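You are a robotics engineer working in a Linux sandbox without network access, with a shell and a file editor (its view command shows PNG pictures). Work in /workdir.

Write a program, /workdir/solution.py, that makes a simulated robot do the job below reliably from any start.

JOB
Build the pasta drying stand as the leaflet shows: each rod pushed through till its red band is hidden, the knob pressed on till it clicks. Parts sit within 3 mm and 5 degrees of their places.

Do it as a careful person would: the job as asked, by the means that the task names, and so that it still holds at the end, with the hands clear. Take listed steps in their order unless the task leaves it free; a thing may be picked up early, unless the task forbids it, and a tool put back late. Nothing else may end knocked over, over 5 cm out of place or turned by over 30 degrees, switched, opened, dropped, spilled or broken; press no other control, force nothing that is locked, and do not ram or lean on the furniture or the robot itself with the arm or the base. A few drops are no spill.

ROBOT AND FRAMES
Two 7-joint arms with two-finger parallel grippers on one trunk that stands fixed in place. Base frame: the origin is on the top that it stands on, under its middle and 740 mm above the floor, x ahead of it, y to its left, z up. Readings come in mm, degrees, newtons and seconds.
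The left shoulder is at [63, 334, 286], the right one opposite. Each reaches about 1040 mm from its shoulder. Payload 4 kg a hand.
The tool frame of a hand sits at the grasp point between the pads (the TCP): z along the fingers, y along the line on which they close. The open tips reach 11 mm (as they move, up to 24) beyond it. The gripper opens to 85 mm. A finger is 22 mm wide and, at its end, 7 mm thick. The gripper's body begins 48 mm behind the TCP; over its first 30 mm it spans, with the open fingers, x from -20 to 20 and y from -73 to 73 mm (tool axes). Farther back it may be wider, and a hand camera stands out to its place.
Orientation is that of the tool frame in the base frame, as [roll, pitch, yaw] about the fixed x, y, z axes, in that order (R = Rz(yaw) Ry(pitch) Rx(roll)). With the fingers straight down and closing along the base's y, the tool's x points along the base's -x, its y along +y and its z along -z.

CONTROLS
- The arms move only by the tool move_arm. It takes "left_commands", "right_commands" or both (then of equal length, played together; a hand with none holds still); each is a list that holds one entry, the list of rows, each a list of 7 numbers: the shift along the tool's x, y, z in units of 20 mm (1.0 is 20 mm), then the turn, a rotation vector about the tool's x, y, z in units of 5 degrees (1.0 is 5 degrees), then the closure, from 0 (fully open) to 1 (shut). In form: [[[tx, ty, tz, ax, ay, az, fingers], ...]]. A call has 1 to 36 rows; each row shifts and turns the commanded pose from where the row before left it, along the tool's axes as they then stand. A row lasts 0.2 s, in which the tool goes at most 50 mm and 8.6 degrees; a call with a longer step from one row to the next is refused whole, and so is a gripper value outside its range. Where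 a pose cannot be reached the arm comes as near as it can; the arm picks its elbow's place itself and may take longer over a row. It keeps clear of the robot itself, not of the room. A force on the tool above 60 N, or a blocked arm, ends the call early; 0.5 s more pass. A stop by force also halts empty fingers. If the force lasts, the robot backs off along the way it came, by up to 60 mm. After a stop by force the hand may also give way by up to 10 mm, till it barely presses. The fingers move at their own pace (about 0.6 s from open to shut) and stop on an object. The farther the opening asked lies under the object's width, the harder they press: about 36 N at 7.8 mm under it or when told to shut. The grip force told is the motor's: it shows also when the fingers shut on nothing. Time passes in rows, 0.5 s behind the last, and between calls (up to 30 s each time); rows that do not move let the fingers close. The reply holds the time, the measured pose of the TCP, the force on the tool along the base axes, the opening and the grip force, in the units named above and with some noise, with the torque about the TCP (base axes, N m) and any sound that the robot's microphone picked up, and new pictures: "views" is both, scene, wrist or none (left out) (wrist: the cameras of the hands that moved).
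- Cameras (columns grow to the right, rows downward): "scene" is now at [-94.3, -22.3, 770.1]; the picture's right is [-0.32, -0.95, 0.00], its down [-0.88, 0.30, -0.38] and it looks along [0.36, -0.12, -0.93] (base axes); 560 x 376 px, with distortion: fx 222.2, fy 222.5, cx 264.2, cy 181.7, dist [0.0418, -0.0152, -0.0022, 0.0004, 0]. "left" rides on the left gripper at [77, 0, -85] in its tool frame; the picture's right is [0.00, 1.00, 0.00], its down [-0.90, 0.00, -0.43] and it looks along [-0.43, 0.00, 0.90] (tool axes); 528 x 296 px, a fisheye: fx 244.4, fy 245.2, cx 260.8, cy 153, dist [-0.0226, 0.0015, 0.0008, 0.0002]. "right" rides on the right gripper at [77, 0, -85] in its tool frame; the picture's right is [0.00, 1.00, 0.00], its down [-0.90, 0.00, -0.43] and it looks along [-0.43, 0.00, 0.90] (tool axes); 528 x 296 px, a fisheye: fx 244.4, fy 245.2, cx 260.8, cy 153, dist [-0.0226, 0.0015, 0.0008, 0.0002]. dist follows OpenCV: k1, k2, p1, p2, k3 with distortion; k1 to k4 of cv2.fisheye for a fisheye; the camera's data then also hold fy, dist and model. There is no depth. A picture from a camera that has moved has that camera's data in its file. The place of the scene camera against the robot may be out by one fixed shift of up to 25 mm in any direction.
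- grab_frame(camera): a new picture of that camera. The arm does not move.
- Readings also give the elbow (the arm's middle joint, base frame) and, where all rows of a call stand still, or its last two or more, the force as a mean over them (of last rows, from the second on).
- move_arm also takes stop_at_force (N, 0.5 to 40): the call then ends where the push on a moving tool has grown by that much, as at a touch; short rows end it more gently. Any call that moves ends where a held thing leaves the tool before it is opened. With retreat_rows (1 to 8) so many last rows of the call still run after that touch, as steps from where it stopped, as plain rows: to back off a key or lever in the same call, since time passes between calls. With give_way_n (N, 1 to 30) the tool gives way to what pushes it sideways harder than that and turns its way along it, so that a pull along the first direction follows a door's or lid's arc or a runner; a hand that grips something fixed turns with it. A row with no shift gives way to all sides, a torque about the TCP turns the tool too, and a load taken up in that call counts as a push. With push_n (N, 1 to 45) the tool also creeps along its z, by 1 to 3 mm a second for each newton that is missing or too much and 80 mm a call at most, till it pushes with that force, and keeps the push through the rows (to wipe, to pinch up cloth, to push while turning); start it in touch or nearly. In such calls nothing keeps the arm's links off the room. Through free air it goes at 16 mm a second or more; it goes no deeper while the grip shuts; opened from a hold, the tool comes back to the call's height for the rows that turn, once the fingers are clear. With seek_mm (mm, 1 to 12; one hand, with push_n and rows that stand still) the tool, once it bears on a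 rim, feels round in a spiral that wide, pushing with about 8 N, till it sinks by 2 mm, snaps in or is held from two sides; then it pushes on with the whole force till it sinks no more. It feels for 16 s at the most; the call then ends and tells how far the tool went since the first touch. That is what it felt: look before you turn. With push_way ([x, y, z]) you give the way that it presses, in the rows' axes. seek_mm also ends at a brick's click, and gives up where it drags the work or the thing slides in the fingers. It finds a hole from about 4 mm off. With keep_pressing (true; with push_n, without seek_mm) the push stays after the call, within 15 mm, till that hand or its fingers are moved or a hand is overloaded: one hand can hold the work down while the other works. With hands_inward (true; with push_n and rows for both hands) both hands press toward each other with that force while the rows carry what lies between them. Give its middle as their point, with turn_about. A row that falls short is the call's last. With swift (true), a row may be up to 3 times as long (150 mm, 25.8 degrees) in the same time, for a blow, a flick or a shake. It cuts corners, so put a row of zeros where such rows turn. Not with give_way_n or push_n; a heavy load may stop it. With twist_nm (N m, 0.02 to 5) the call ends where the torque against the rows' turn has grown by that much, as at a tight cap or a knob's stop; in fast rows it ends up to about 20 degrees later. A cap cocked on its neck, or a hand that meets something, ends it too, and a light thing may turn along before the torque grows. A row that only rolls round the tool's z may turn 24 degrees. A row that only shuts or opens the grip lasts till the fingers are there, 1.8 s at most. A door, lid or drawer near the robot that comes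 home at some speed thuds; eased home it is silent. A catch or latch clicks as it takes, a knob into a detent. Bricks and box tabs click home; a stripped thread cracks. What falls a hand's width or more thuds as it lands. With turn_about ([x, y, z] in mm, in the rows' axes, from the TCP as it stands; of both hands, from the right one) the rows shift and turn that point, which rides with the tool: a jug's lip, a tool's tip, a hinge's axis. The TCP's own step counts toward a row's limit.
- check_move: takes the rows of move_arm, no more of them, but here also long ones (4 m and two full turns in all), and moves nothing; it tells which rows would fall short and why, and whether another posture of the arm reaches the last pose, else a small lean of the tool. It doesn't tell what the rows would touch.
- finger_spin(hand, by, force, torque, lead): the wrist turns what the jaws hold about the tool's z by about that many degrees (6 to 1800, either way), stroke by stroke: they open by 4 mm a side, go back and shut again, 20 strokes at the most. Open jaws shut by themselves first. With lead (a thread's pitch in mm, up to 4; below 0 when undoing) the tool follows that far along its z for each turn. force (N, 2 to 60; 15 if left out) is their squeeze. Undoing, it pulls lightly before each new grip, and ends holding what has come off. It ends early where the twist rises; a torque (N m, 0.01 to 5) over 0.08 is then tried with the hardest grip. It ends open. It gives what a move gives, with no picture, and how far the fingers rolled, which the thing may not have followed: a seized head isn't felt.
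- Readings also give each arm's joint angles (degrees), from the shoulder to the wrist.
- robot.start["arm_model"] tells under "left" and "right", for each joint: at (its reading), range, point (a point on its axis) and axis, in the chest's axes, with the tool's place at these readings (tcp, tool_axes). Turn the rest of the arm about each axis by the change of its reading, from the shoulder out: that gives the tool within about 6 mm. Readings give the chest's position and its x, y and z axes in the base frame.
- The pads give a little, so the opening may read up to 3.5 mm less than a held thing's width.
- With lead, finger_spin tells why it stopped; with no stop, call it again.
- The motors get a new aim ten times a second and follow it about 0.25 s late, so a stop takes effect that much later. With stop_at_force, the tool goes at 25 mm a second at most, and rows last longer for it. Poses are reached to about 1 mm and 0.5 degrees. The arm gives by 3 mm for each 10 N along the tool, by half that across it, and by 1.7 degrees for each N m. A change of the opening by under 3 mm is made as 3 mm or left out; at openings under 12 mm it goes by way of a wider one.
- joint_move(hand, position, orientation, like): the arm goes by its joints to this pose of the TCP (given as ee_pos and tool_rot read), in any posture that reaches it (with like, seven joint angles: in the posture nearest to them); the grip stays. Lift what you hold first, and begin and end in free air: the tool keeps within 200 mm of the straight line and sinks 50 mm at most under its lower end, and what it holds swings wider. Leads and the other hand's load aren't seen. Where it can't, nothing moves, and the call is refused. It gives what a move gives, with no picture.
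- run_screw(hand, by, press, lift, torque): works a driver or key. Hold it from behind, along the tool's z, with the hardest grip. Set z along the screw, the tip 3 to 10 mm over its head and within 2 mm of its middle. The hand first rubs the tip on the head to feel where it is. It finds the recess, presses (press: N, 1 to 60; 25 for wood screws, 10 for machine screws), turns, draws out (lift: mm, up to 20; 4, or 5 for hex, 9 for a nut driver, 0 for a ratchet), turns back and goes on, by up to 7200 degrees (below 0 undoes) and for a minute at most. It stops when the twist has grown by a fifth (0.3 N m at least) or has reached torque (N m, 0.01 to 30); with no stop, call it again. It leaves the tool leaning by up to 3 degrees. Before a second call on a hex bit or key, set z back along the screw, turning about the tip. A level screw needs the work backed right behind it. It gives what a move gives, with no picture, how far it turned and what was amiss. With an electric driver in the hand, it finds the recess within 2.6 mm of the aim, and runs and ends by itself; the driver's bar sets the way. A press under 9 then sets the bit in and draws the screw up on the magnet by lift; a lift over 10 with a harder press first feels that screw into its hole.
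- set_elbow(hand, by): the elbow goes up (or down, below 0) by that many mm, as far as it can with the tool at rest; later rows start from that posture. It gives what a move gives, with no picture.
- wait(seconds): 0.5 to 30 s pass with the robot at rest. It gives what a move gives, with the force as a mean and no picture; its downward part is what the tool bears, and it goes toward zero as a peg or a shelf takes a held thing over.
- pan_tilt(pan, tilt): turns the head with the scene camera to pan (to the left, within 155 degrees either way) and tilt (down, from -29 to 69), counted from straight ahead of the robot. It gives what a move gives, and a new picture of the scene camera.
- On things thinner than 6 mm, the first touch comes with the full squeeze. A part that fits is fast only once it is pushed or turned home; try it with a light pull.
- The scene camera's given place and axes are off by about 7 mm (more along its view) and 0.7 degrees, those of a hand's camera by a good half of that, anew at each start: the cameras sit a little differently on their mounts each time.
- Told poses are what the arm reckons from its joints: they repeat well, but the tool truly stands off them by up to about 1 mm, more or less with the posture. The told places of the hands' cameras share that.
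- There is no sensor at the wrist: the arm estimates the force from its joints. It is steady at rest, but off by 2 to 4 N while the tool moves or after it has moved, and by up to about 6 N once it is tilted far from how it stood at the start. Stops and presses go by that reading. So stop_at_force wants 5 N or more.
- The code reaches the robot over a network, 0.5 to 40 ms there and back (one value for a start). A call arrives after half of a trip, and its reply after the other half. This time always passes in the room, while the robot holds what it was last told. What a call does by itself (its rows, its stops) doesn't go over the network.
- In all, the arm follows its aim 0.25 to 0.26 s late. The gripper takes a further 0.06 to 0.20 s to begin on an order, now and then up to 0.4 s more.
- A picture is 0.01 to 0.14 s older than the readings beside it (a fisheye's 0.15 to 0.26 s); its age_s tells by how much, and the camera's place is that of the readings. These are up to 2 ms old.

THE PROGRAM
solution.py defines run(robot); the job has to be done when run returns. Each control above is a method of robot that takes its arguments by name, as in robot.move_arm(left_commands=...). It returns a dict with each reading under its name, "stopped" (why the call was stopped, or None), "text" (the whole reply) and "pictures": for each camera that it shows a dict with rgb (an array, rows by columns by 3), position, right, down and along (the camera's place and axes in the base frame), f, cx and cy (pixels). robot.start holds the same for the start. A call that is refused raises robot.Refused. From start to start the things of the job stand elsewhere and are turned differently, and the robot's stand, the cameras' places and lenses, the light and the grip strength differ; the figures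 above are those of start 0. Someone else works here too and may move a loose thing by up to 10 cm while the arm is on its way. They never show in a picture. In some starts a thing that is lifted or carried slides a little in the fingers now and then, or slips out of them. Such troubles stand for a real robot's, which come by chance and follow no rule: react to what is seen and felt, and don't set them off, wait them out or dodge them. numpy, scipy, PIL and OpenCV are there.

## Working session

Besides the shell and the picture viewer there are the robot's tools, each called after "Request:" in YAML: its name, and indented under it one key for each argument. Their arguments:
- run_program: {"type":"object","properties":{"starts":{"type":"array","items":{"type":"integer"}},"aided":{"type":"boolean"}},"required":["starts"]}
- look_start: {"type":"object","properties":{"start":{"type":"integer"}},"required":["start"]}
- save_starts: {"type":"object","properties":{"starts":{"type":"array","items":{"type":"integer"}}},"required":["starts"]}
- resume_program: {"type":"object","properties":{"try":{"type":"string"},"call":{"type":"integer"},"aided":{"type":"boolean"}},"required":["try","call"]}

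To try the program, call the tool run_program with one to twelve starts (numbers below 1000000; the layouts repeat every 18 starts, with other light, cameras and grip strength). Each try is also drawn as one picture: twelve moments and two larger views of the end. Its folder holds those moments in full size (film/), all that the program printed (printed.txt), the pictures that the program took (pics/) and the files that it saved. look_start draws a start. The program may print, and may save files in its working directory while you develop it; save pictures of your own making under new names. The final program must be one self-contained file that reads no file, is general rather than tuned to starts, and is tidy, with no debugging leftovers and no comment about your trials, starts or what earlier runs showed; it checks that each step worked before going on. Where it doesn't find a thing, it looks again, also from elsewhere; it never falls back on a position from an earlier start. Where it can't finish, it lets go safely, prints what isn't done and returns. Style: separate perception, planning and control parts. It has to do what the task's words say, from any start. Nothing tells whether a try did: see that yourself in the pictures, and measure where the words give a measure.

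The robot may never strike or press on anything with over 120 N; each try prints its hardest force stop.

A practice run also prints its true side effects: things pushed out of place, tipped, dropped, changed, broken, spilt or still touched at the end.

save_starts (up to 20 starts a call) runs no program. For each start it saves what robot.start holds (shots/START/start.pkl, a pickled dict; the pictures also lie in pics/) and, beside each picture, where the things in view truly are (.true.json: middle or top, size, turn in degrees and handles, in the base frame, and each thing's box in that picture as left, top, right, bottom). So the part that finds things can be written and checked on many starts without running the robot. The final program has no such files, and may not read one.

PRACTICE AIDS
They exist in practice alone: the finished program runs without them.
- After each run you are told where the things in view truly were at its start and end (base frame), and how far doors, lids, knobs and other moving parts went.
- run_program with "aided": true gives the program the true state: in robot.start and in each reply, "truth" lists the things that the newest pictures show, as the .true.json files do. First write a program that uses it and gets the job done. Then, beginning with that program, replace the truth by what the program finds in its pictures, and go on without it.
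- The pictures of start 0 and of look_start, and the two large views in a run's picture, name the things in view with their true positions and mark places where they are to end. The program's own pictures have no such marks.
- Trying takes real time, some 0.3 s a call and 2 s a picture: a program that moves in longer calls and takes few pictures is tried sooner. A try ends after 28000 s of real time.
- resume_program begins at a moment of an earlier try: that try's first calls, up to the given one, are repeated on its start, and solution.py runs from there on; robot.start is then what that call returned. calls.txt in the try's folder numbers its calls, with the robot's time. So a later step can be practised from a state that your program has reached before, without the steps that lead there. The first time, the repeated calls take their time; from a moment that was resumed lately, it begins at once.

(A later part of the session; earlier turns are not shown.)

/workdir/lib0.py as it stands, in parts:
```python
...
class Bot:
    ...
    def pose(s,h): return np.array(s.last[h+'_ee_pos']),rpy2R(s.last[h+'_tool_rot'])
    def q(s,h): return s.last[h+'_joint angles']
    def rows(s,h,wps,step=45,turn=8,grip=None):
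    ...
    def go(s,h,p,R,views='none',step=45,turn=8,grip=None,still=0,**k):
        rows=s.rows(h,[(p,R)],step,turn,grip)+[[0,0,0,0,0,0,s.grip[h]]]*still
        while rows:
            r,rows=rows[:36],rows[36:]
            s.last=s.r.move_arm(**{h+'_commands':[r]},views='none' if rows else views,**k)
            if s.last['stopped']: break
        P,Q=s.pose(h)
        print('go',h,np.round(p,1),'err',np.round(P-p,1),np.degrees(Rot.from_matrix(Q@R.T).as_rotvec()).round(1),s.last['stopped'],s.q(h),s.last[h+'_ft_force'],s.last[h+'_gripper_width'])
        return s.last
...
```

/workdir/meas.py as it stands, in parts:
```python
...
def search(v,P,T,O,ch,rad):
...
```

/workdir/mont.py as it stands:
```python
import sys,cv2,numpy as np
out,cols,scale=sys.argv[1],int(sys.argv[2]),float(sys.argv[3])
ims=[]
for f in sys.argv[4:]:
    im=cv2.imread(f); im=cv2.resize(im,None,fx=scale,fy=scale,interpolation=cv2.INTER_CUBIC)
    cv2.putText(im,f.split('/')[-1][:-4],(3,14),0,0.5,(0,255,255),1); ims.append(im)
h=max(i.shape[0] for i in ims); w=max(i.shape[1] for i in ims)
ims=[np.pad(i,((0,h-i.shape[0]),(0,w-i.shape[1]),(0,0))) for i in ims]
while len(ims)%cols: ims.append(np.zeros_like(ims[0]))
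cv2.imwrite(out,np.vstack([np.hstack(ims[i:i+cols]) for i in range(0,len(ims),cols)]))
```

Request:
run_program:
  starts: [2]
  aided: true

```text
start 2: the program crashed; ended at 63 s after 53 calls; force stops 0; side effects: none; picture: runs/006_start2/film.png
truly, at the start (base frame, mm): lower foot bar middle [248.0, -190.0, 15.0], turned 75.0 degrees; upper foot bar middle [216.0, 62.0, 15.0], turned 170.0 degrees; drilled post middle [319.0, 162.0, 27.0], turned 90.0 degrees; drying rod middle [325.0, -657.0, 18.0], turned 180.0 degrees; drying rod middle [325.0, -626.0, 18.0], turned -180.0 degrees; drying rod middle [325.0, -597.0, 18.0], turned -180.0 degrees; drying rod middle [325.0, -568.0, 18.0], turned -180.0 degrees; drying rod middle [325.0, -541.0, 18.0], turned 180.0 degrees; drying rod middle [325.0, -512.0, 18.0], turned 180.0 degrees; drying rod middle [325.0, -483.0, 18.0], turned 180.0 degrees; drying rod middle [326.0, -734.0, 6.0], turned -6.0 degrees; drying rod middle [440.0, -312.0, 6.0], turned 67.0 degrees; acorn knob middle [455.0, -64.0, 17.0], turned 45.0 degrees; leaflet middle [-26.0, -618.0, 133.0], turned 103.0 degrees
truly, at the end (base frame, mm): lower foot bar middle [248.0, -190.0, 15.0], turned 75.0 degrees; upper foot bar middle [216.0, 62.0, 15.0], turned 170.0 degrees; drilled post middle [319.0, 162.0, 27.0], turned 90.0 degrees; drying rod middle [325.0, -657.0, 18.0], turned 180.0 degrees; drying rod middle [325.0, -626.0, 18.0], turned -180.0 degrees; drying rod middle [325.0, -597.0, 18.0], turned -180.0 degrees; drying rod middle [325.0, -568.0, 18.0], turned -180.0 degrees; drying rod middle [325.0, -541.0, 18.0], turned 180.0 degrees; drying rod middle [325.0, -512.0, 18.0], turned 180.0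 degrees; drying rod middle [325.0, -483.0, 18.0], turned 180.0 degrees; drying rod middle [326.0, -734.0, 6.0], turned -6.0 degrees; drying rod middle [440.0, -312.0, 6.0], turned 67.0 degrees; acorn knob middle [455.0, -64.0, 17.0], turned 45.0 degrees
 [319.0, 162.0, 27.0], 'size': [38.0, 38.0, 343.0], 'yaw': 90.0, 'tilt': 90, 'foot_top_z': [6.0, 48.0]}, {'name': 'drying rod', 'centre': [325.0, -657.0, 18.0], 'size': [300.0, 12.0, 12.0], 'yaw': 180.0, 'tilt': 5, 'foot_top_z': [11.0, 25.0]}, {'name': 'drying rod', 'centre': [325.0, -626.0, 18.0], 'size': [300.0, 12.0, 12.0], 'yaw': -180.0, 'tilt': 5, 'foot_top_z': [11.0, 25.0]}, {'name': 'drying rod', 'centre': [325.0, -597.0, 18.0], 'size': [300.0, 12.0, 12.0], 'yaw': -180.0, 'tilt': 5, 'foot_top_z': [11.0, 25.0]}, {'name': 'drying rod', 'centre': [325.0, -568.0, 18.0], 'size': [300.0, 12.0, 12.0], 'yaw': -180.0, 'tilt': 5, 'foot_top_z': [11.0, 25.0]}, {'name': 'drying rod', 'centre': [325.0, -541.0, 18.0], 'size': [300.0, 12.0, 12.0], 'yaw': 180.0, 'tilt': 5, 'foot_top_z': [11.0, 25.0]}, {'name': 'drying rod', 'centre': [325.0, -512.0, 18.0], 'size': [300.0, 12.0, 12.0], 'yaw': 180.0, 'tilt': 5, 'foot_top_z': [11.0, 25.0]}, {'name': 'drying rod', 'centre': [325.0, -483.0, 18.0], 'size': [300.0, 12.0, 12.0], 'yaw': 180.0, 'tilt': 5, 'foot_top_z': [11.0, 25.0]}, {'name': 'drying rod', 'centre': [326.0, -734.0, 6.0], 'size': [300.0, 12.0, 12.0], 'yaw': -6.0, 'tilt': 0, 'foot_top_z': [0.0, 12.0]}, {'name': 'drying rod', 'centre': [440.0, -312.0, 6.0], 'size': [300.0, 12.0, 12.0], 'yaw': 67.0, 'tilt': 0, 'foot_top_z': [0.0, 12.0]}, {'name': 'acorn knob', 'centre': [455.0, -64.0, 17.0], 'size': [34.0, 34.0, 42.0], 'yaw': 45.0, 'tilt': 90, 'foot_top_z': [0.0, 34.0]}], 'pictures': {}}
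refused it found no way there; nothing moved
Traceback (most recent call last):
  File "solution.py", line 35, in run
    p,R=cam_pose([450,-150,400],[0,0,350],[0,0,-1]); b.jm(H,p,R); robot.grab_frame(camera=H)
                                                     ~~~~^^^^^^^
  File "/workdir/lib0.py", line 62, in jm
    s.last=s.r.joint_move(hand=h,position=[float(x) for x in p],orientation=[float(x) for x in R2rpy(R)],**k)
           ~~~~~~~~~~~~~~^^^^^^^^^^^^^^^^^^^^^^^^^^^^^^^^^^^^^^^^^^^^^^^^^^^^^^^^^^^^^^^^^^^^^^^^^^^^^^^^^^^^
Refused: it found no way there; nothing moved
```

```bash
cd /workdir; head -c 9000 runs/006*/printed.txt | grep -v '^left_\|^right_' | cut -c1-420; python3 mont.py tmp/b.png 2 1.7 $(ls runs/006_start2/pics/*_right.png | tail -n +2)
```

```text
go left [400 300 300] err [ 0.9 -0.1 -0.7] [0.1 0.  0. ] None [22.6, 5.7, 19.7, 102.3, -1.8, 72.5, 117.5] [0.7, 0.4, 0.2] 85.3
jm 8.6 [379.5, -199.6, 199.5] [179.8, -0.1, -0.1] [-0.5, -0.4, -0.7] 85.3 None
[43.6, 13.0, 25.9, 114.6, -6.8, 53.8, -14.4] 3.179046869277954
time: 8.6
jm 10.2 [379.9, -200.1, 200.1] [179.9, -0.1, -0.3] [-0.1, -0.1, -1.1] 85.3 None
[29.2, 12.5, 8.6, 114.1, -2.1, 53.5, -19.9]
jm 11.7 [379.9, -200.2, 199.9] [179.9, -0.1, -0.3] [-0.1, 0.0, -1.2] 85.3 None
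[44.0, 13.0, 26.6, 114.5, -7.0, 53.9, -14.1]
[1, 0, 0, 0, 0, 0, 0]1 12.4 [399.9, -200.5, 200.1] [179.9, 0.0, -0.2] [-0.1, 0.2, -0.7] 85.3 None
[-1, 0, 0, 0, 0, 0, 0]1 13.2 [379.6, -199.7, 199.5] [179.9, -0.2, -0.2] [0.5, -0.6, -0.4] 85.3 None
[1, 0, 0, 0, 0, 0, 0]1 13.9 [400.1, -199.9, 200.0] [179.8, 0.0, -0.2] [-0.2, 0.3, 0.5] 85.3 None
[-1, 0, 0, 0, 0, 0, 0]1 14.6 [379.9, -199.9, 200.0] [179.9, -0.2, -0.2] [0.2, -0.2, -0.6] 85.3 None
[1, 0, 0, 0, 0, 0, 0]1 15.4 [400.0, -200.4, 200.0] [179.9, -0.1, -0.2] [0.0, 0.2, -0.5] 85.3 None
[-1, 0, 0, 0, 0, 0, 0]1 16.1 [379.6, -199.7, 199.9] [179.9, -0.1, 0.2] [0.8, 0.0, -0.9] 85.3 None
[0.01, 0, 0, 0, 0, 0, 0]1 16.9 [379.9, -199.7, 199.9] [179.9, 0.0, 0.1] [0.9, 0.1, -0.9] 85.3 None
[0.01, 0, 0, 0, 0, 0, 0]1 17.6 [379.9, -199.7, 199.9] [179.9, 0.0, 0.2] [1.0, 0.1, -1.0] 85.3 None
[0.01, 0, 0, 0, 0, 0, 0]1 18.3 [381.2, -200.0, 199.8] [179.9, 0.0, 0.1] [1.1, 0.2, -1.0] 85.3 None
[0.01, 0, 0, 0, 0, 0, 0]1 19.0 [381.1, -199.9, 199.7] [179.9, 0.0, 0.1] [1.1, 0.2, -1.0] 85.3 None
[-0.01, 0, 0, 0, 0, 0, 0]1 19.7 [381.1, -199.9, 199.8] [179.9, 0.0, 0.1] [1.0, 0.2, -1.1] 85.3 None
[-0.01, 0, 0, 0, 0, 0, 0]1 20.4 [381.1, -199.9, 199.8] [179.9, 0.0, 0.1] [1.1, 0.2, -1.0] 85.3 None
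[-0.01, 0, 0, 0, 0, 0, 0]1 21.1 [380.1, -199.5, 199.9] [179.9, 0.0, 0.2] [0.7, -0.1, -1.3] 85.3 None
[-0.01, 0, 0, 0, 0, 0, 0]1 21.9 [380.2, -199.6, 200.0] [179.9, 0.0, 0.1] [0.8, -0.1, -1.4] 85.3 None
[0, 0.025, 0, 0, 0, 0, 0]1 22.6 [379.8, -200.6, 200.0] [179.9, 0.0, 0.1] [0.7, 0.2, -1.1] 85.3 None
[0, 0.025, 0, 0, 0, 0, 0]1 23.3 [379.9, -200.5, 200.1] [179.9, 0.0, 0.1] [0.7, 0.3, -1.1] 85.3 None
[0, 0.025, 0, 0, 0, 0, 0]1 24.0 [380.1, -201.9, 199.9] [179.9, 0.0, 0.1] [0.7, 0.5, -0.6] 85.3 None
[0, -0.025, 0, 0, 0, 0, 0]1 24.7 [380.8, -200.9, 200.0] [179.9, 0.0, 0.1] [1.5, 0.6, -1.3] 85.3 None
[0, -0.025, 0, 0, 0, 0, 0]1 25.4 [379.6, -200.2, 199.6] [179.9, 0.0, 0.2] [1.6, 0.8, -1.3] 85.3 None
[0, -0.025, 0, 0, 0, 0, 0]1 26.1 [379.7, -200.2, 199.7] [179.9, 0.0, 0.1] [1.5, 0.8, -1.3] 85.3 None
[0, 0, 0, 0, 0.04, 0, 0]1 26.8 [379.7, -200.2, 199.7] [179.9, 0.0, 0.1] [1.5, 0.8, -1.4] 85.3 None
[0, 0, 0, 0, 0.04, 0, 0]1 27.6 [379.7, -200.2, 199.6] [179.9, 0.0, 0.1] [1.6, 0.8, -1.3] 85.3 None
[0, 0, 0, 0, -0.04, 0, 0]1 28.3 [379.7, -200.2, 199.7] [179.9, 0.0, 0.1] [1.5, 0.9, -1.3] 85.3 None
[0, 0, 0, 0, -0.04, 0, 0]1 29.0 [379.7, -200.2, 199.7] [179.9, 0.0, 0.1] [1.5, 0.8, -1.3] 85.3 None
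[0, 0, 0, 0, 0, 0, 0]3 30.1 [379.7, -200.2, 199.7] [179.9, 0.0, 0.1] [1.5, 0.8, -1.3] 85.3 None
go right [ 390 -190  180] err [ 0.9  0.3 -0.3] [-0.2  0.1  0.1] None [42.4, 16.8, 24.5, 114.0, -8.7, 51.1, -13.2] [-0.4, -0.3, -1.0] 85.3
go right [ 390 -190  180] err [-0.7 -0.5  0.5] [ 0.3 -0.2 -0.4] None [42.3, 16.2, 24.6, 114.6, -9.0, 50.7, -13.3] [-0.3, 0.8, -0.8] 85.3
go right [ 390 -190  180] err [ 0.1  0.9 -0.2] [-0.1 -0.   0.1] None [44.0, 16.8, 26.5, 114.2, -9.4, 51.2, -12.5] [0.1, -0.5, -1.3] 85.3
go right [ 390 -190  180] err [-0.4 -0.4 -0.1] [-0.1  0.1  0.1] None [43.9, 16.7, 26.5, 114.3, -9.3, 51.1, -12.4] [0.2, -0.6, -0.6] 85.3
go right [ 390 -190   45] err [0.2 0.  0.3] [0.1 0.1 0.1] None [35.1, 33.1, 16.9, 123.1, -21.1, 26.6, -1.7] [0.0, 0.0, -0.1] 85.3
[0, 0, 0.1, 0, 0, 0, 0]22 39.2 [390.1, -189.4, 10.9] [180.0, 0.1, 0.1] [0.2, -0.1, 0.6] 85.3 stopped in row 20 (right hand): the force on the tool changed by as much as was asked; the commanded pose now lies on the row's line, as far along as the tool got
time: 39.2
[0, 0, 0, 0, 0, 0, 0]3 40.3 [390.3, -189.4, 10.9] [180.0, 0.1, 0.1] [0.1, -0.2, 0.3] 85.3 None
[0, 0, -0.5, 0, 0, 0, 0]1 41.0 [390.3, -189.4, 21.3] [-179.9, 0.0, 0.1] [0.1, -1.3, -2.4] 85.3 None
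go right [ 390 -190   45] err [-0.1 -0.9 -0.6] [0.1 0.  0.1] None [34.7, 33.2, 16.5, 123.2, -20.9, 26.2, -1.7] [0.7, -0.2, -0.4] 51.2
[0, 0, 0.1, 0, 0, 0, 0.4]22 45.7 [389.9, -190.4, 20.8] [-179.9, 0.0, 0.1] [-0.4, 0.4, 1.9] 51.2 stopped in row 15 (right hand): the force on the tool changed by as much as was asked; the commanded pose now lies on the row's line, as far along as the tool got
time: 45.7
[0, 0, 0, 0, 0, 0, 0.4]3 46.9 [389.9, -190.4, 20.8] [-179.9, 0.0, 0.1] [-0.4, 0.4, 1.4] 51.2 None
[0, 0, -0.5, 0, 0, 0, 0.4]1 47.6 [389.9, -190.6, 30.9] [-179.9, 0.0, 0.1] [0.6, -0.2, -0.9] 51.2 None
go right [ 390 -190   45] err [ 0.2  0.5 -0.4] [0.1 0.  0.1] None [34.7, 33.2, 16.3, 123.1, -20.7, 26.3, -2.2] [1.3, -0.2, -0.7] 25.2
[0, 0, 0.1, 0, 0, 0, 0.7]22 52.0 [389.7, -189.7, 23.8] [-179.9, 0.0, 0.1] [-0.5, -0.2, 0.4] 25.2 stopped in row 13 (right hand): the force on the tool changed by as much as was asked; the commanded pose now lies on the row's line, as far along as the tool got
time: 52.0
[0, 0, 0, 0, 0, 0, 0.7]3 53.1 [389.9, -189.6, 23.8] [-179.9, 0.0, 0.1] [-0.4, -0.1, 0.1] 25.2 None
[0, 0, -0.5, 0, 0, 0, 0.7]1 53.8 [390.3, -189.5, 34.1] [-179.8, 0.0, 0.1] [-0.3, 0.0, -1.2] 25.2 None
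go right [ 390 -190   45] err [-0.1 -0.3  0.2] [-0.3  0.2 -0.2] None [35.2, 33.2, 16.8, 122.9, -20.2, 26.8, -3.0] [0.2, 0.1, -0.4] 0.0
[0, 0, 0.1, 0, 0, 0, 1]22 58.1 [389.8, -190.6, 24.3] [179.7, 0.2, -0.2] [0.5, -0.1, 0.8] 0.0 stopped in row 12 (right hand): the force on the tool changed by as much as was asked; the commanded pose now lies on the row's line, as far along as the tool got
time: 58.1
[0, 0, 0, 0, 0, 0, 1]3 59.2 [389.8, -190.5, 24.3] [179.7, 0.2, -0.2] [0.6, -0.4, 0.8] 0.0 None
[0, 0, -0.5, 0, 0, 0, 1]1 59.9 [389.8, -189.7, 34.1] [179.8, 0.1, -0.2] [1.0, 0.2, -0.6] 0.0 None
{'stopped': None, 'text': 'right hand would fall short: row 1 (row 1: joint 4 at its end (1 is at the shoulder); short by 360.0 mm and 0.0 degrees; no clear posture reaches the last pose from here; it does with the tool turned by [11.0, -11.0, 0.0] degrees about the base axes)', 'right hand would fall short': 'row 1 (row 1: joint 4 at its end (1 is at the shoulder); short by 360.0 mm and 0.0 degrees; no clear postureTraceback (most recent call last):
  File "/workdir/mont.py", line 7, in <module>
    h=max(i.shape[0] for i in ims); w=max(i.shape[1] for i in ims)
ValueError: max() iterable argument is empty
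```

View /workdir/tmp/b.png

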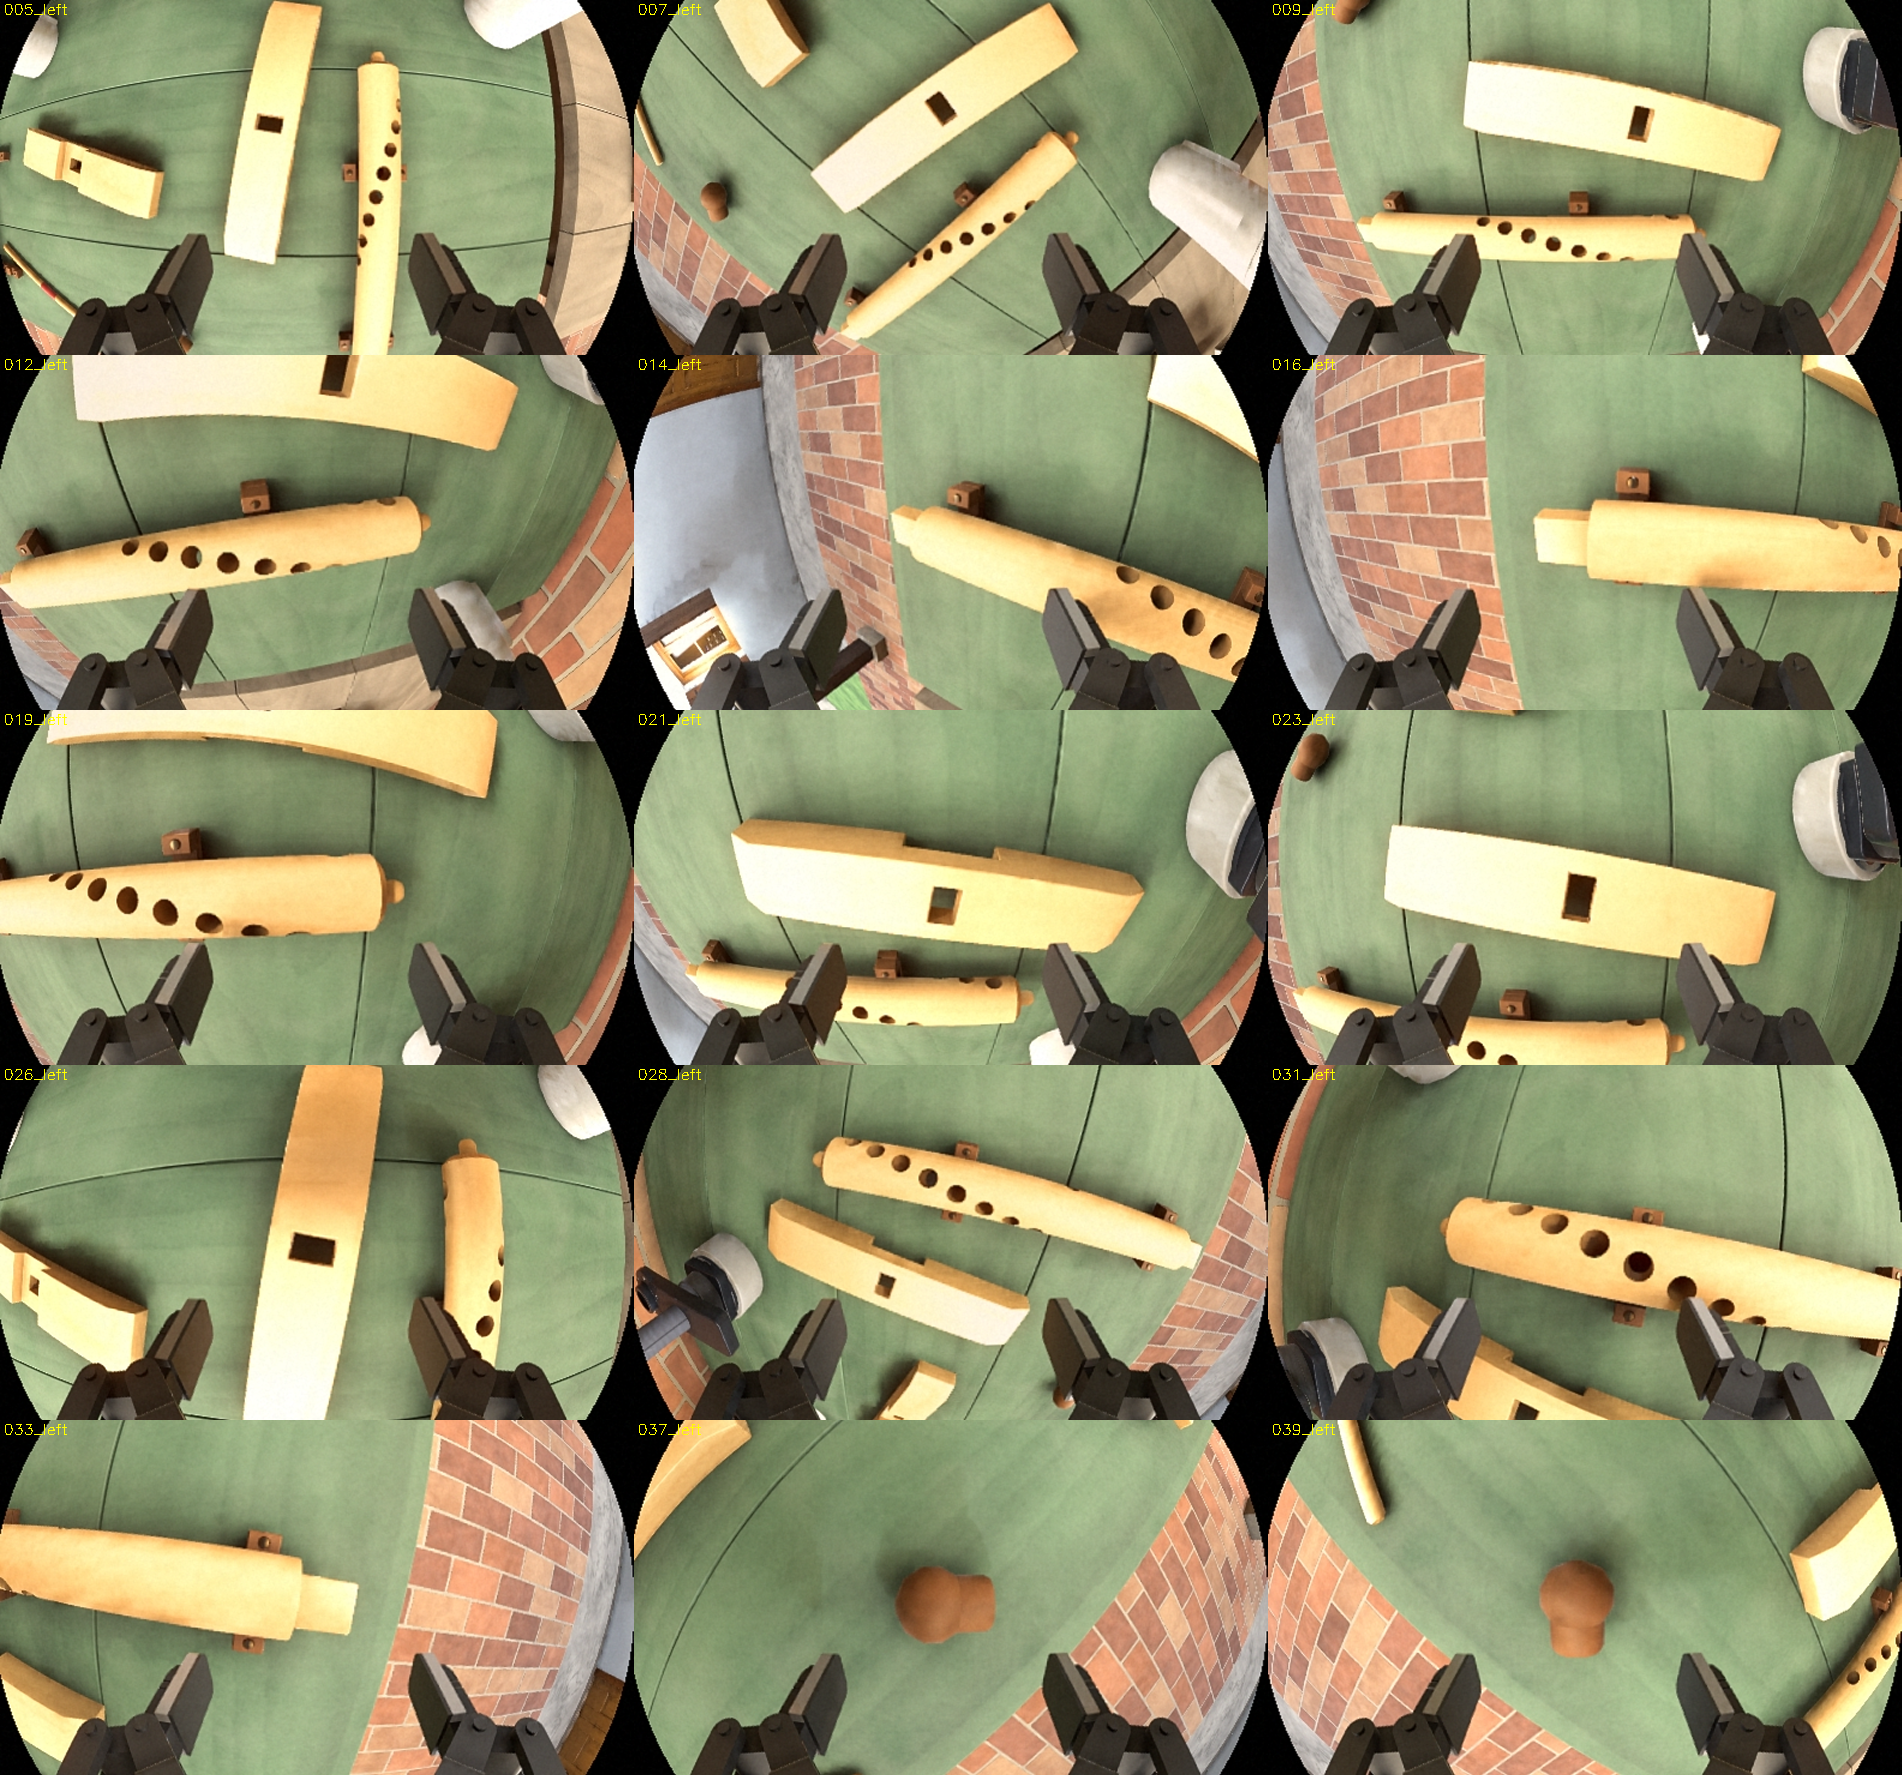

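```bash
cd /workdir; mkdir -p src; cat > src/a_head.py <<'EOF'
"""Builds the pasta drying stand with two arms.

The order is the leaflet's: lower foot bar, upper foot bar, post, the nine rods
from the bottom up, knob.  Lengths are in mm and angles in degrees; a pose is a
4x4 matrix in the base frame.

Parts of this file:
  geometry    poses, and the shapes of the kit's parts
  perception  finding parts in pictures and fitting their outlines
  planning    kinematics, clearances, paths, grips and places
  control     moving the arms, and the steps of the job with their checks
"""
import copy
import itertools

import cv2
import numpy as np
from scipy import ndimage
from scipy.spatial.transform import Rotation

# =============================================================================
# Geometry
# =============================================================================

X, Y, Z = np.eye(3)


def unit(v):
    v = np.asarray(v, float)
    return v / (np.linalg.norm(v, axis=-1, keepdims=True) + 1e-12)


def heading(azimuth):
    """The level direction at this azimuth."""
    return np.array([np.cos(np.radians(azimuth)), np.sin(np.radians(azimuth)), 0.0])


def azimuth_of(v):
    return float(np.degrees(np.arctan2(v[1], v[0])))


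def wrap(angle, period=360.0):
    return (angle + period / 2) % period - period / 2


def rotation(vector):
    return Rotation.from_rotvec(np.radians(vector)).as_matrix()


def rotation_vector(matrix):
    return np.degrees(Rotation.from_matrix(matrix).as_rotvec())


def pose(position=(0, 0, 0), axes=None):
    result = np.eye(4)
    result[:3, 3] = position
    if axes is not None:
        result[:3, :3] = axes
    return result


def frame(position, z, x):
    """The pose with this z axis whose x axis is nearest to the given one."""
    z = unit(z)
    x = unit(x - z * np.dot(x, z))
    return pose(position, np.column_stack([x, np.cross(z, x), z]))


def inverse(T):
    return pose(-T[:3, :3].T @ T[:3, 3], T[:3, :3].T)


def apply(T, points):
    return np.asarray(points, float) @ T[:3, :3].T + T[:3, 3]


def shifted(T, offset):
    return pose(offset) @ T


def turned(T, vector, about):
    """The pose turned by a rotation vector (base axes) about a point."""
    return pose(about, rotation(vector)) @ pose(-np.asarray(about, float)) @ T


def separation(A, B):
    """Distance and angle between two poses."""
    return (float(np.linalg.norm(A[:3, 3] - B[:3, 3])),
            float(np.linalg.norm(rotation_vector(A[:3, :3].T @ B[:3, :3]))))


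def between(A, B, share):
    turn = rotation_vector(B[:3, :3] @ A[:3, :3].T)
    return pose(A[:3, 3] + share * (B[:3, 3] - A[:3, 3]), rotation(share * turn) @ A[:3, :3])


def segment_distances(points, starts, ends):
    """Distance of each point (rows) from each segment (columns)."""
    run = ends - starts
    offset = points[..., None, :] - starts
    share = np.clip((offset * run).sum(-1) / ((run * run).sum(-1) + 1e-9), 0, 1)
    return np.linalg.norm(offset - share[..., None] * run, axis=-1)

EOF
cat > src/d_kin.py <<'EOF'

# =============================================================================
# Planning: kinematics
# =============================================================================

class Chain:
    """Forward and inverse kinematics of one arm."""

    def __init__(self, start, side):
        model = start["arm_model"][side]
        chest = pose(start["chest position"], np.array(start["chest axes"]).T)
        self.limits = np.array(model["range"], float)
        self.points = apply(chest, model["point"])
        self.axes = unit(np.array(model["axis"]) @ chest[:3, :3].T)
        self.tool = chest @ pose(model["tcp"], np.array(model["tool_axes"]).T)
        upright = self.forward(-np.array(model["at"], float))
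        self.tool, self.points, self.axes = upright
        self.tool = frame(self.tool[:3, 3], self.tool[:3, 2], self.tool[:3, 0])
        self.shoulder = np.array([*self.points[0, :2], self.points[1, 2]])
        heights = [*self.points[[1, 3, 5], 2], self.tool[2, 3]]
        self.upper_arm, self.forearm, self.hand = np.diff(heights)
        self.signs = np.sign(self.axes[:, 1] + self.axes[:, 2])

    def forward(self, q):
        """Tool pose, joint points and joint axes; q may be a stack of postures."""
        q = np.asarray(q, float)
        stack = np.radians(q.reshape(-1, 7))
        turns = Rotation.from_rotvec((stack[..., None] * self.axes).reshape(-1, 3))
        turns = turns.as_matrix().reshape(-1, 7, 3, 3)
        links = np.tile(np.eye(4), (len(stack), 7, 1, 1))
        links[..., :3, :3] = turns
        links[..., :3, 3] = self.points - np.einsum("njab,jb->nja", turns, self.points)
        for j in range(1, 7):
            links[:, j] = links[:, j - 1] @ links[:, j]
        points = np.einsum("njab,jb->nja", links[..., :3, :3], self.points) + links[..., :3, 3]
        axes = np.einsum("njab,jb->nja", links[..., :3, :3], self.axes)
        result = links[:, 6] @ self.tool, points, axes
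        return tuple(r[0] for r in result) if q.ndim == 1 else result

    def follow(self, q, target):
        """The posture near q that reaches the target, or None."""
        q = np.array(q, float)
        for _ in range(25):
            tool, points, axes = self.forward(q)
            error = np.r_[(target[:3, 3] - tool[:3, 3]) / 300,
                          np.radians(rotation_vector(target[:3, :3] @ tool[:3, :3].T))]
            if np.linalg.norm(error) < 5e-4:
                return q
            J = np.vstack([np.cross(axes, tool[:3, 3] - points).T / 300, axes.T])
            step = np.degrees(J.T @ np.linalg.solve(J @ J.T + 2e-4 * np.eye(6), error))
            q += step * min(1.0, 15 / np.abs(step).max())
        return None

    def room(self, q):
        """How far the nearest joint is from its end."""
        return float(np.minimum(q - self.limits[:, 0], self.limits[:, 1] - q).min())

    def postures(self, target):
        """Elbow-up postures that reach the target, the most relaxed first."""
        line = target[:3, 3] - self.hand * target[:3, 2] - self.shoulder
        reach, a, b = np.linalg.norm(line), self.upper_arm, self.forearm
        if not 245 < reach < a + b - 12:
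            return
        line = line / reach
        up = unit(Z - line * line[2])
        lift = np.arccos((a * a + reach * reach - b * b) / (2 * a * reach))
        guesses = []
        for swivel in (0, 15, -15, 30, -30, 45, -45):
            upper = np.cos(lift) * line + np.sin(lift) * rotation(line * swivel) @ up
            fore = unit(line * reach - upper * a)
            hinge = unit(np.cross(upper, fore))
            elbow = np.column_stack([np.cross(hinge, upper), hinge, upper])
            wrist = np.column_stack([np.cross(hinge, fore), hinge, fore])
            bend = np.degrees(np.arccos(upper @ fore))
            rest = wrist.T @ target[:3, :3] @ self.tool[:3, :3].T
            for flips in itertools.product((1, -1), repeat=2):
                q = self.signs * np.r_[zyz(elbow, flips[0]), bend, zyz(rest, flips[1])]
                if self.room(q) > 0 and max(abs(q[2]), abs(q[4])) < 125:
                    cost = (abs(swivel) + 0.25 * (abs(q[2]) + abs(q[4]))
                            + 2 * max(0, 25 - self.room(q)))
                    guesses.append((cost, q))
        for _, guess in sorted(guesses, key=lambda g: g[0]):
            q = self.follow(guess, target)
            if q is not None and self.room(q) > 3:
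                yield q


def zyz(matrix, flip):
    """Euler angles about z, y, z; flip is the sign of the middle one."""
    return np.degrees([np.arctan2(flip * matrix[1, 2], flip * matrix[0, 2]),
                       flip * np.arccos(np.clip(matrix[2, 2], -1, 1)),
                       np.arctan2(flip * matrix[2, 1], -flip * matrix[2, 0])])

EOF
cat > solution.py <<'EOF'
import sys,os,time,pickle
exec(open('/workdir/src/a_head.py').read()+open('/workdir/src/d_kin.py').read())
CAMERA=frame([77,0,-85],[-.43,0,.903],Y)
def look(eye,tg,dn):
    al=unit(np.subtract(tg,eye)); return frame(eye,al,np.cross(dn,al))@inverse(CAMERA)
def run(robot):
    ch={s:Chain(robot.start,s) for s in ('left','right')}
    def jm(h,T):
        q=next(ch[h].postures(T),None); t=time.time()
        if q is None: print('no ik'); return
        try: r=robot.joint_move(hand=h,position=T[:3,3].tolist(),orientation=Rotation.from_matrix(T[:3,:3]).as_euler('xyz',degrees=True).tolist(),like=q.tolist())
        except robot.Refused as e: print(e,q.round(1)); return
        print(h,q.round(1),r[h+'_joint angles'],r['time'],round(time.time()-t,2)); 
        F=ch[h].forward(r[h+'_joint angles'])[0]; print((F[:3,3]-r[h+'_ee_pos']).round(1))
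        robot.move_arm(**{h+'_commands':[[[0,0,0,0,0,0,0]]*2]},views='none'); t=time.time()
        g=robot.grab_frame(camera=h); print(time.time()-t); log.append(g)
    log=[]
    jm('left',look([280,200,480],[280,200,0],-X))
    jm('right',look([280,-450,480],[280,-450,0],-X))
    jm('left',frame([380,100,250],-Z,X))
    jm('right',look([380,-200,380],[380,100,380],-Z))
    jm('right',look([250,-250,420],[0,0,330],-Z))
    jm('left',frame([380,100,250],-Z,-Y))
    jm('right',look([380,-200,380],[380,100,380],-Z))
    jm('right',look([250,-200,200],[0,0,60],-Z))
    pickle.dump(log,open('log.pkl','wb'))
EOF
python3 - <<'EOF'
exec(open('/workdir/src/a_head.py').read()+open('/workdir/src/d_kin.py').read())
import pickle,time
for s in (0,5):
  d=pickle.load(open(f'/workdir/shots/{s}/start.pkl','rb'))
  for h in('left','right'):
    c=Chain(d,h); print(c.shoulder,c.upper_arm,c.forearm,c.hand,c.signs); print(c.points.round(1).tolist(),c.tool.round(2).tolist())
    t=time.time();print([q.round(0).tolist() for q in c.postures(frame([380,-100,100],-Z,X))][:3],time.time()-t)
EOF
```

```text
[ 60.332 329.976 285.8  ] 420.76113183950196 314.44144767240425 309.50028141591895 [-1.  1.  1.  1.  1.  1.  1.]
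[[60.3, 330.0, 157.5], [60.3, 335.4, 285.8], [60.3, 341.8, 496.2], [60.3, 335.4, 706.6], [60.3, 329.0, 915.0], [60.3, 328.8, 1021.0], [60.3, 328.6, 1188.5]] [[-1.0, -0.0, -0.0, 60.3], [0.0, -1.0, -0.0, 328.55], [-0.0, -0.0, 1.0, 1330.5], [0.0, 0.0, 0.0, 1.0]]
[[53.0, 42.0, 0.0, 84.0, -0.0, 53.0, -53.0], [41.0, 45.0, -21.0, 84.0, 18.0, 55.0, -67.0], [66.0, 43.0, 21.0, 85.0, -18.0, 55.0, -39.0]] 0.005551338195800781
[  60.068 -330.024  285.8  ] 420.7614636776944 314.3988070266397 309.5002798220967 [ 1.  1. -1.  1. -1.  1. -1.]
[[60.1, -330.0, 157.5], [60.1, -335.4, 285.8], [60.1, -341.7, 496.2], [60.1, -335.5, 706.6], [60.1, -329.0, 915.0], [60.1, -328.8, 1021.0], [60.1, -328.7, 1188.4]] [[-1.0, -0.0, 0.0, 60.06], [0.0, -1.0, -0.0, -328.63], [0.0, -0.0, 1.0, 1330.46], [0.0, 0.0, 0.0, 1.0]]
[[36.0, 28.0, -0.0, 113.0, 0.0, 38.0, -36.0], [56.0, 30.0, 29.0, 114.0, -22.0, 41.0, -14.0], [15.0, 32.0, -28.0, 113.0, 22.0, 41.0, -57.0]] 0.0050563812255859375
[ 59.8 329.8 285.7] 420.79815329258304 314.3894844318328 309.4999981718544 [-1.  1.  1.  1.  1.  1.  1.]
[[59.8, 329.8, 157.4], [59.8, 335.2, 285.7], [59.8, 341.6, 496.1], [59.7, 335.2, 706.5], [59.7, 328.8, 914.9], [59.7, 328.7, 1020.9], [59.8, 328.4, 1188.4]] [[-1.0, -0.0, -0.0, 59.77], [0.0, -1.0, -0.0, 328.44], [-0.0, -0.0, 1.0, 1330.39], [0.0, 0.0, 0.0, 1.0]]
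[[53.0, 42.0, 0.0, 84.0, 0.0, 53.0, -53.0], [41.0, 45.0, -21.0, 84.0, 18.0, 55.0, -67.0], [66.0, 43.0, 21.0, 85.0, -18.0, 55.0, -39.0]] 0.005918741226196289
[  59.8 -330.2  285.7] 420.8530034338807 314.3684291988917 309.5003984836203 [ 1.  1. -1.  1. -1.  1. -1.]
[[59.8, -330.2, 157.4], [59.8, -335.6, 285.7], [59.8, -342.0, 496.1], [59.8, -335.6, 706.6], [59.9, -329.2, 915.0], [59.8, -329.0, 1020.9], [59.8, -328.8, 1188.4]] [[-1.0, -0.0, 0.0, 59.9], [0.0, -1.0, -0.0, -328.78], [0.0, -0.0, 1.0, 1330.42], [0.0, 0.0, 0.0, 1.0]]
[[35.0, 28.0, -0.0, 113.0, -0.0, 38.0, -36.0], [56.0, 30.0, 29.0, 114.0, -22.0, 41.0, -14.0], [15.0, 32.0, -28.0, 113.0, 22.0, 41.0, -57.0]] 0.006924867630004883
```

Request:
run_program:
  starts: [10]
  aided: true

```text
start 10: the program ran to its end; ended at 40 s after 18 calls; force stops 0; side effects: none; picture: runs/007_start10/film.png
truly, at the start (base frame, mm): lower foot bar middle [359.0, -249.0, 15.0], turned 102.0 degrees; upper foot bar middle [181.0, 78.0, 15.0], turned 180.0 degrees; drilled post middle [219.0, 162.0, 27.0], turned 90.0 degrees; drying rod middle [225.0, -657.0, 18.0], turned 180.0 degrees; drying rod middle [126.0, -745.0, 6.0], turned -19.0 degrees; drying rod middle [225.0, -598.0, 18.0], turned 180.0 degrees; drying rod middle [225.0, -569.0, 18.0], turned 180.0 degrees; drying rod middle [225.0, -541.0, 18.0], turned 180.0 degrees; drying rod middle [225.0, -512.0, 18.0], turned 180.0 degrees; drying rod middle [64.0, -168.0, 6.0], turned -34.0 degrees; drying rod middle [247.0, -239.0, 6.0], turned -88.0 degrees; drying rod middle [225.0, -425.0, 18.0], turned 180.0 degrees; acorn knob middle [317.0, -68.0, 17.0], turned -120.0 degrees
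truly, at the end (base frame, mm): lower foot bar middle [359.0, -249.0, 15.0], turned 102.0 degrees; upper foot bar middle [181.0, 78.0, 15.0], turned 180.0 degrees; drilled post middle [219.0, 162.0, 27.0], turned 90.0 degrees; drying rod middle [225.0, -657.0, 18.0], turned 180.0 degrees; drying rod middle [126.0, -745.0, 6.0], turned -19.0 degrees; drying rod middle [225.0, -598.0, 18.0], turned 180.0 degrees; drying rod middle [225.0, -569.0, 18.0], turned 180.0 degrees; drying rod middle [225.0, -541.0, 18.0], turned 180.0 degrees; drying rod middle [225.0, -512.0, 18.0], turned 180.0 degrees; drying rod middle [64.0, -168.0, 6.0], turned -34.0 degrees; drying rod middle [247.0, -239.0, 6.0], turned -88.0 degrees; drying rod middle [225.0, -425.0, 18.0], turned 180.0 degrees; acorn knob middle [317.0, -68.0, 17.0], turned -120.0 degrees
left [ 67.5 -24.3   0.3 117.8  24.1  77.2 -70.8] [70.0, -24.3, 1.1, 118.0, 25.0, 77.8, -72.2] 10.9 7.08
[-0.1 -0.3 -0.2]
0.8236188888549805
right [-65.8 -25.7   0.3 118.5 -23.6  77.3  69.3] [-61.1, -25.9, 2.7, 118.7, -22.3, 76.3, 67.0] 23.2 6.71
[-0.4  0.4  0. ]
0.7269392013549805
left [ 35.6  15.    0.1  99.9  -0.   65.  -35.5] [35.9, 15.1, 0.5, 100.0, -0.1, 64.9, -35.4] 26.7 1.57
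[-0.2  0.5 -0.6]
0.7880444526672363
it found no way there; nothing moved [ -20.3   57.2  -17.5  128.5  100.6 -100.3    1.7]
it found no way there; nothing moved [-27.5  43.  -22.4 126.4 -36.8 102.9 159.9]
left [35.6 15.   0.1 99.9 -0.  65.  54.5] [34.0, 15.1, -2.0, 99.9, 0.7, 64.9, 53.6] 32.8 2.93
[ 0.6  0.5 -0.2]
0.7472810745239258
it found no way there; nothing moved [ -20.3   57.2  -17.5  128.5  100.6 -100.3    1.7]
right [-31.3  82.3 -39.9 114.8 -12.6  68.3 144.7] [-32.0, 83.0, -40.7, 114.7, -11.8, 68.1, 143.6] 39.2 2.86
[ 0.6  0.  -0.2]
1.0634770393371582
```

```bash
cd /workdir; python3 mont.py tmp/b.png 2 1.4 $(ls runs/007_start10/pics/*.png | grep -v 000_ | sed -n '1p;2p;3p;5p')
```

```text
(no output)
```

View /workdir/tmp/b.png

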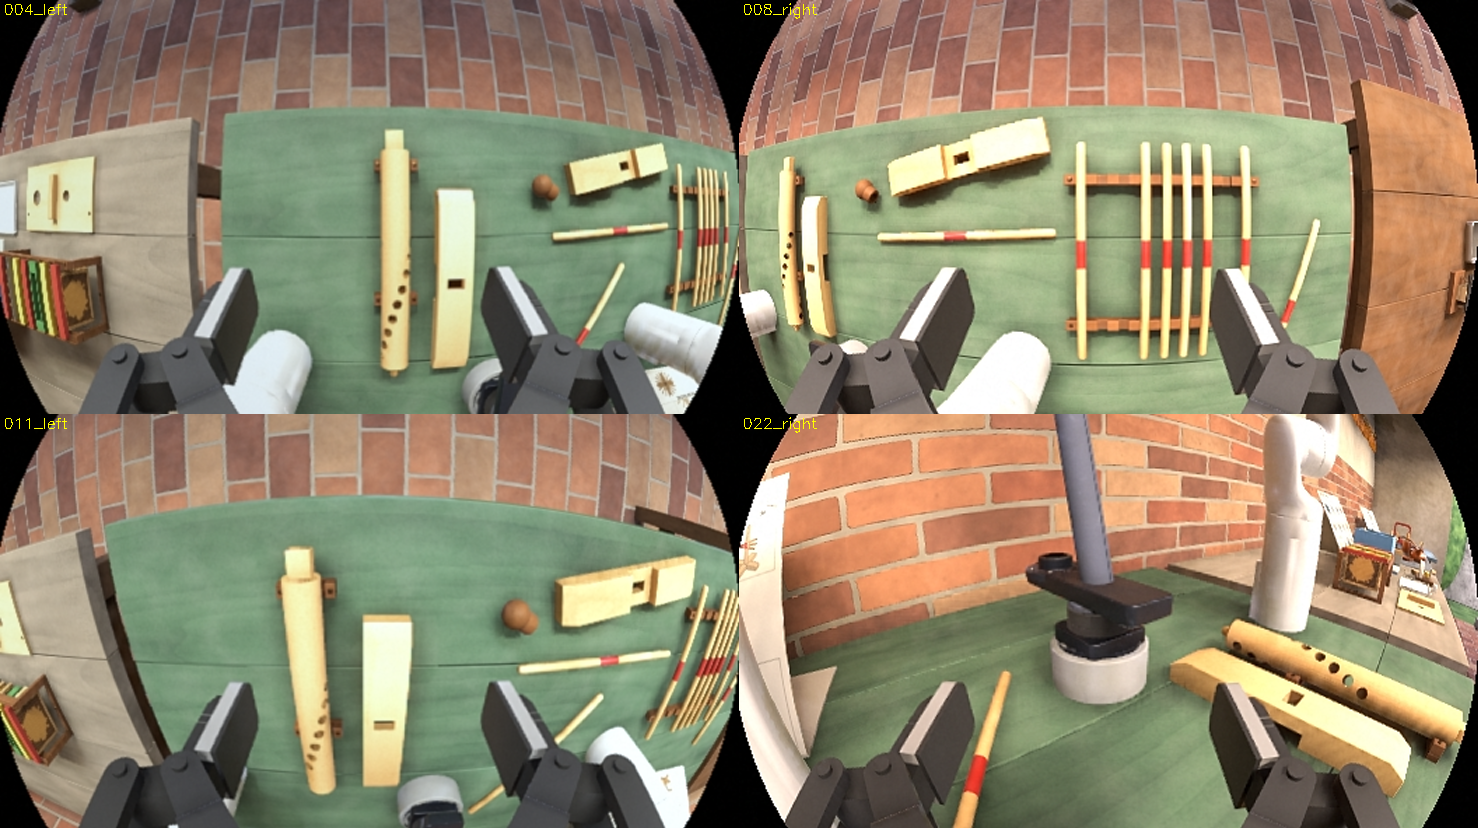

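```bash
cd /workdir; python3 - <<'EOF'
exec(open('/workdir/src/a_head.py').read()+open('/workdir/src/d_kin.py').read())
import pickle,re
d=pickle.load(open('/workdir/shots/2/start.pkl','rb'))
ch={h:Chain(d,h) for h in('left','right')}; q={h:np.array(d[h+'_joint angles']) for h in ch}
for l in open('runs/005_start2/printed.txt'):
    if not l.startswith('go'): continue
    h=l.split()[1]; q1=np.array(eval(re.search(r'None (\[.*?\])',l).group(1)))
    A=ch[h].forward(q[h])[0];B=ch[h].forward(q1)[0]; p=q[h]
    for s in np.linspace(0,1,30):
        n=ch[h].follow(p,between(A,B,s)); p=p if n is None else n
    print(h[0],q1.round(0),(p-q1).round(0)); q[h]=q1
# mast
def rays(pic,px):
    K=np.array([[pic['f'],0,pic['cx']],[0,pic['fy'],pic['cy']],[0,0,1]]); px=np.array(px,float)[None]
    u=(cv2.fisheye.undistortPoints if pic['model']=='fisheye' else cv2.undistortPoints)(px,K,np.array(pic['dist'])).reshape(-1,2)
    return np.array(pic['position']),unit(np.c_[u,np.ones(len(u))]@np.array([pic['right'],pic['down'],pic['along']]))
g=pickle.load(open('runs/007_start10/log.pkl','rb'))[-1]['pictures']['right']
C,r=rays(g,[((x-739)/1.4,(y-414)/1.4) for x,y in [(1098,685),(1170,603),(1030,572),(1097,578),(1077,420),(1098,640)]])
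print(C+r*(-C[1]/r[:,1])[:,None])
EOF
```

```text
r [ -39.   10.   26.   92.   -4.   79. -114.] [-0. -0. -0. -0.  0. -0. -0.]
l [ 45.  24.   1.  84.  -1.  72. 136.] [ 1. -0.  2.  0. -1.  0.  1.]
l [ 33.  24.  -0. 106. -12.  69. 152.] [-0.  0. -1. -0.  0. -0. -0.]
l [ 63.  13.  17. 120.  -8.  51.  94.] [ -8.  -0. -10.  -0.   3.  -0.  -3.]
l [ 70.  16.  24. 124.  -9.  43.  49.] [ 2.  0.  2.  0. -1.  0.  1.]
l [ 66.  30.  24. 119. -10.  54.  57.] [-1. -0. -1. -0.  1. -0. -1.]
l [ 91.  39.  56. 144.   9. -12.  30.] [-0. -0. -1. -0. -3.  0.  3.]
l [ 13.  30. -10. 122.  19.  15.  52.] [-1.  0. -2. -0.  4.  0. -4.]
l [-14.  56. -86. 145.  68.  54. -34.] [ 32. -35.  63.   1. -63. -38.  78.]
l [ 22.  56. -73. 116.  56.  73. -33.] [-0.  0. -0.  0.  0.  0. -0.]
l [ -8.  56. -86. 145.  88.  48. -50.] [ 0. -3.  3.  0.  0. -4.  0.]
l [ -2.  85. -97. 110.  59.  86.  72.] [-0. -2.  2. -0. -1. -2.  1.]
l [ -10.   79. -117.  126.   62.   98.  136.] [ 3.  5. -5.  0.  1.  6. -4.]
l [  9.  82. -88. 109.  57. 100. 143.] [ 0.  5. -6.  0.  2.  6. -4.]
l [ -5.  78. -88. 102.  84.  99. 161.] [-0.  0. -0.  0.  0.  0. -0.]
l [  5.  62. -93.  89.  62.  93.  86.] [ 0.  0. -0. -0.  0.  0. -0.]
l [ 32.  84. -81.  41.  78. 109. 151.] [ 0. -1.  2.  0. -2. -1.  0.]
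l [  9.  76. -78.  74.  65.  81.  56.] [-0.  3. -6. -0.  5.  4. -2.]
l [ -36.   60. -113.  105.   54.  101.  101.] [-0. -1.  1. -0. -0. -1.  0.]
r [ -54.   -8.  -53.  120.   -7.   65. -175.] [46.  3. 39.  1.  5. -1. -9.]
r [-125.  -48. -115.  120.  -45.   75. -157.] [109.  88.  69.   0.  60. -25. -76.]
r [ -82.  -36.  -97.  143.  -55.   40. -168.] [ 1. -2.  2. -0. -1.  2.  2.]
r [ -97.  -34. -120.  126.  -28.   50. -108.] [-2.  2. -3.  0.  2. -1. -3.]
r [-155.  -63. -116.   85.  -48.   93. -156.] [ 0. -0.  0. -0. -0.  0.  0.]
r [-171.  -54. -111.   95.  -28.   80. -115.] [-0.  0. -0.  0.  0. -0. -0.]
r [-168.  -42. -113.  131.  -43.   46.  -95.] [ 0. -0.  0. -0. -0.  0.  0.]
r [-175.  -69.  -86.  115.  -54.   92. -106.] [ -4.  20. -22.   0.  12. -21. -17.]
r [-148.  -87.  -63.  135.  -74.   86. -164.] [-0. -0.  0.  0. -0.  0.  0.]
r [-131.  -47.  -58.  119.  -38.   91.  -97.] [-0. -0.  0.  0. -0.  0.  0.]
r [-131.  -47.  -58.  119.  -38.   91.  -97.] [0. 0. 0. 0. 0. 0. 0.]
r [-131.  -47.  -58.  119.  -38.   91.  -97.] [0. 0. 0. 0. 0. 0. 0.]
r [-131.  -47.  -58.  119.  -38.   91.  -97.] [0. 0. 0. 0. 0. 0. 0.]
r [-131.  -47.  -58.  119.  -38.   91.  -97.] [0. 0. 0. 0. 0. 0. 0.]
r [-131.  -47.  -58.  119.  -38.   91.  -97.] [0. 0. 0. 0. 0. 0. 0.]
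[[-1.08648727e+01  0.00000000e+00 -1.47863307e+01]
 [ 8.45648984e+01  0.00000000e+00  1.09812366e+02]
 [-1.60357018e+02  0.00000000e+00  8.78343177e+01]
 [-1.05579785e+01  0.00000000e+00  1.09775646e+02]
 [-4.19939980e+01  0.00000000e+00  2.70759302e+02]
 [-9.89156313e+00 -2.84217094e-14  4.23474096e+01]]
```

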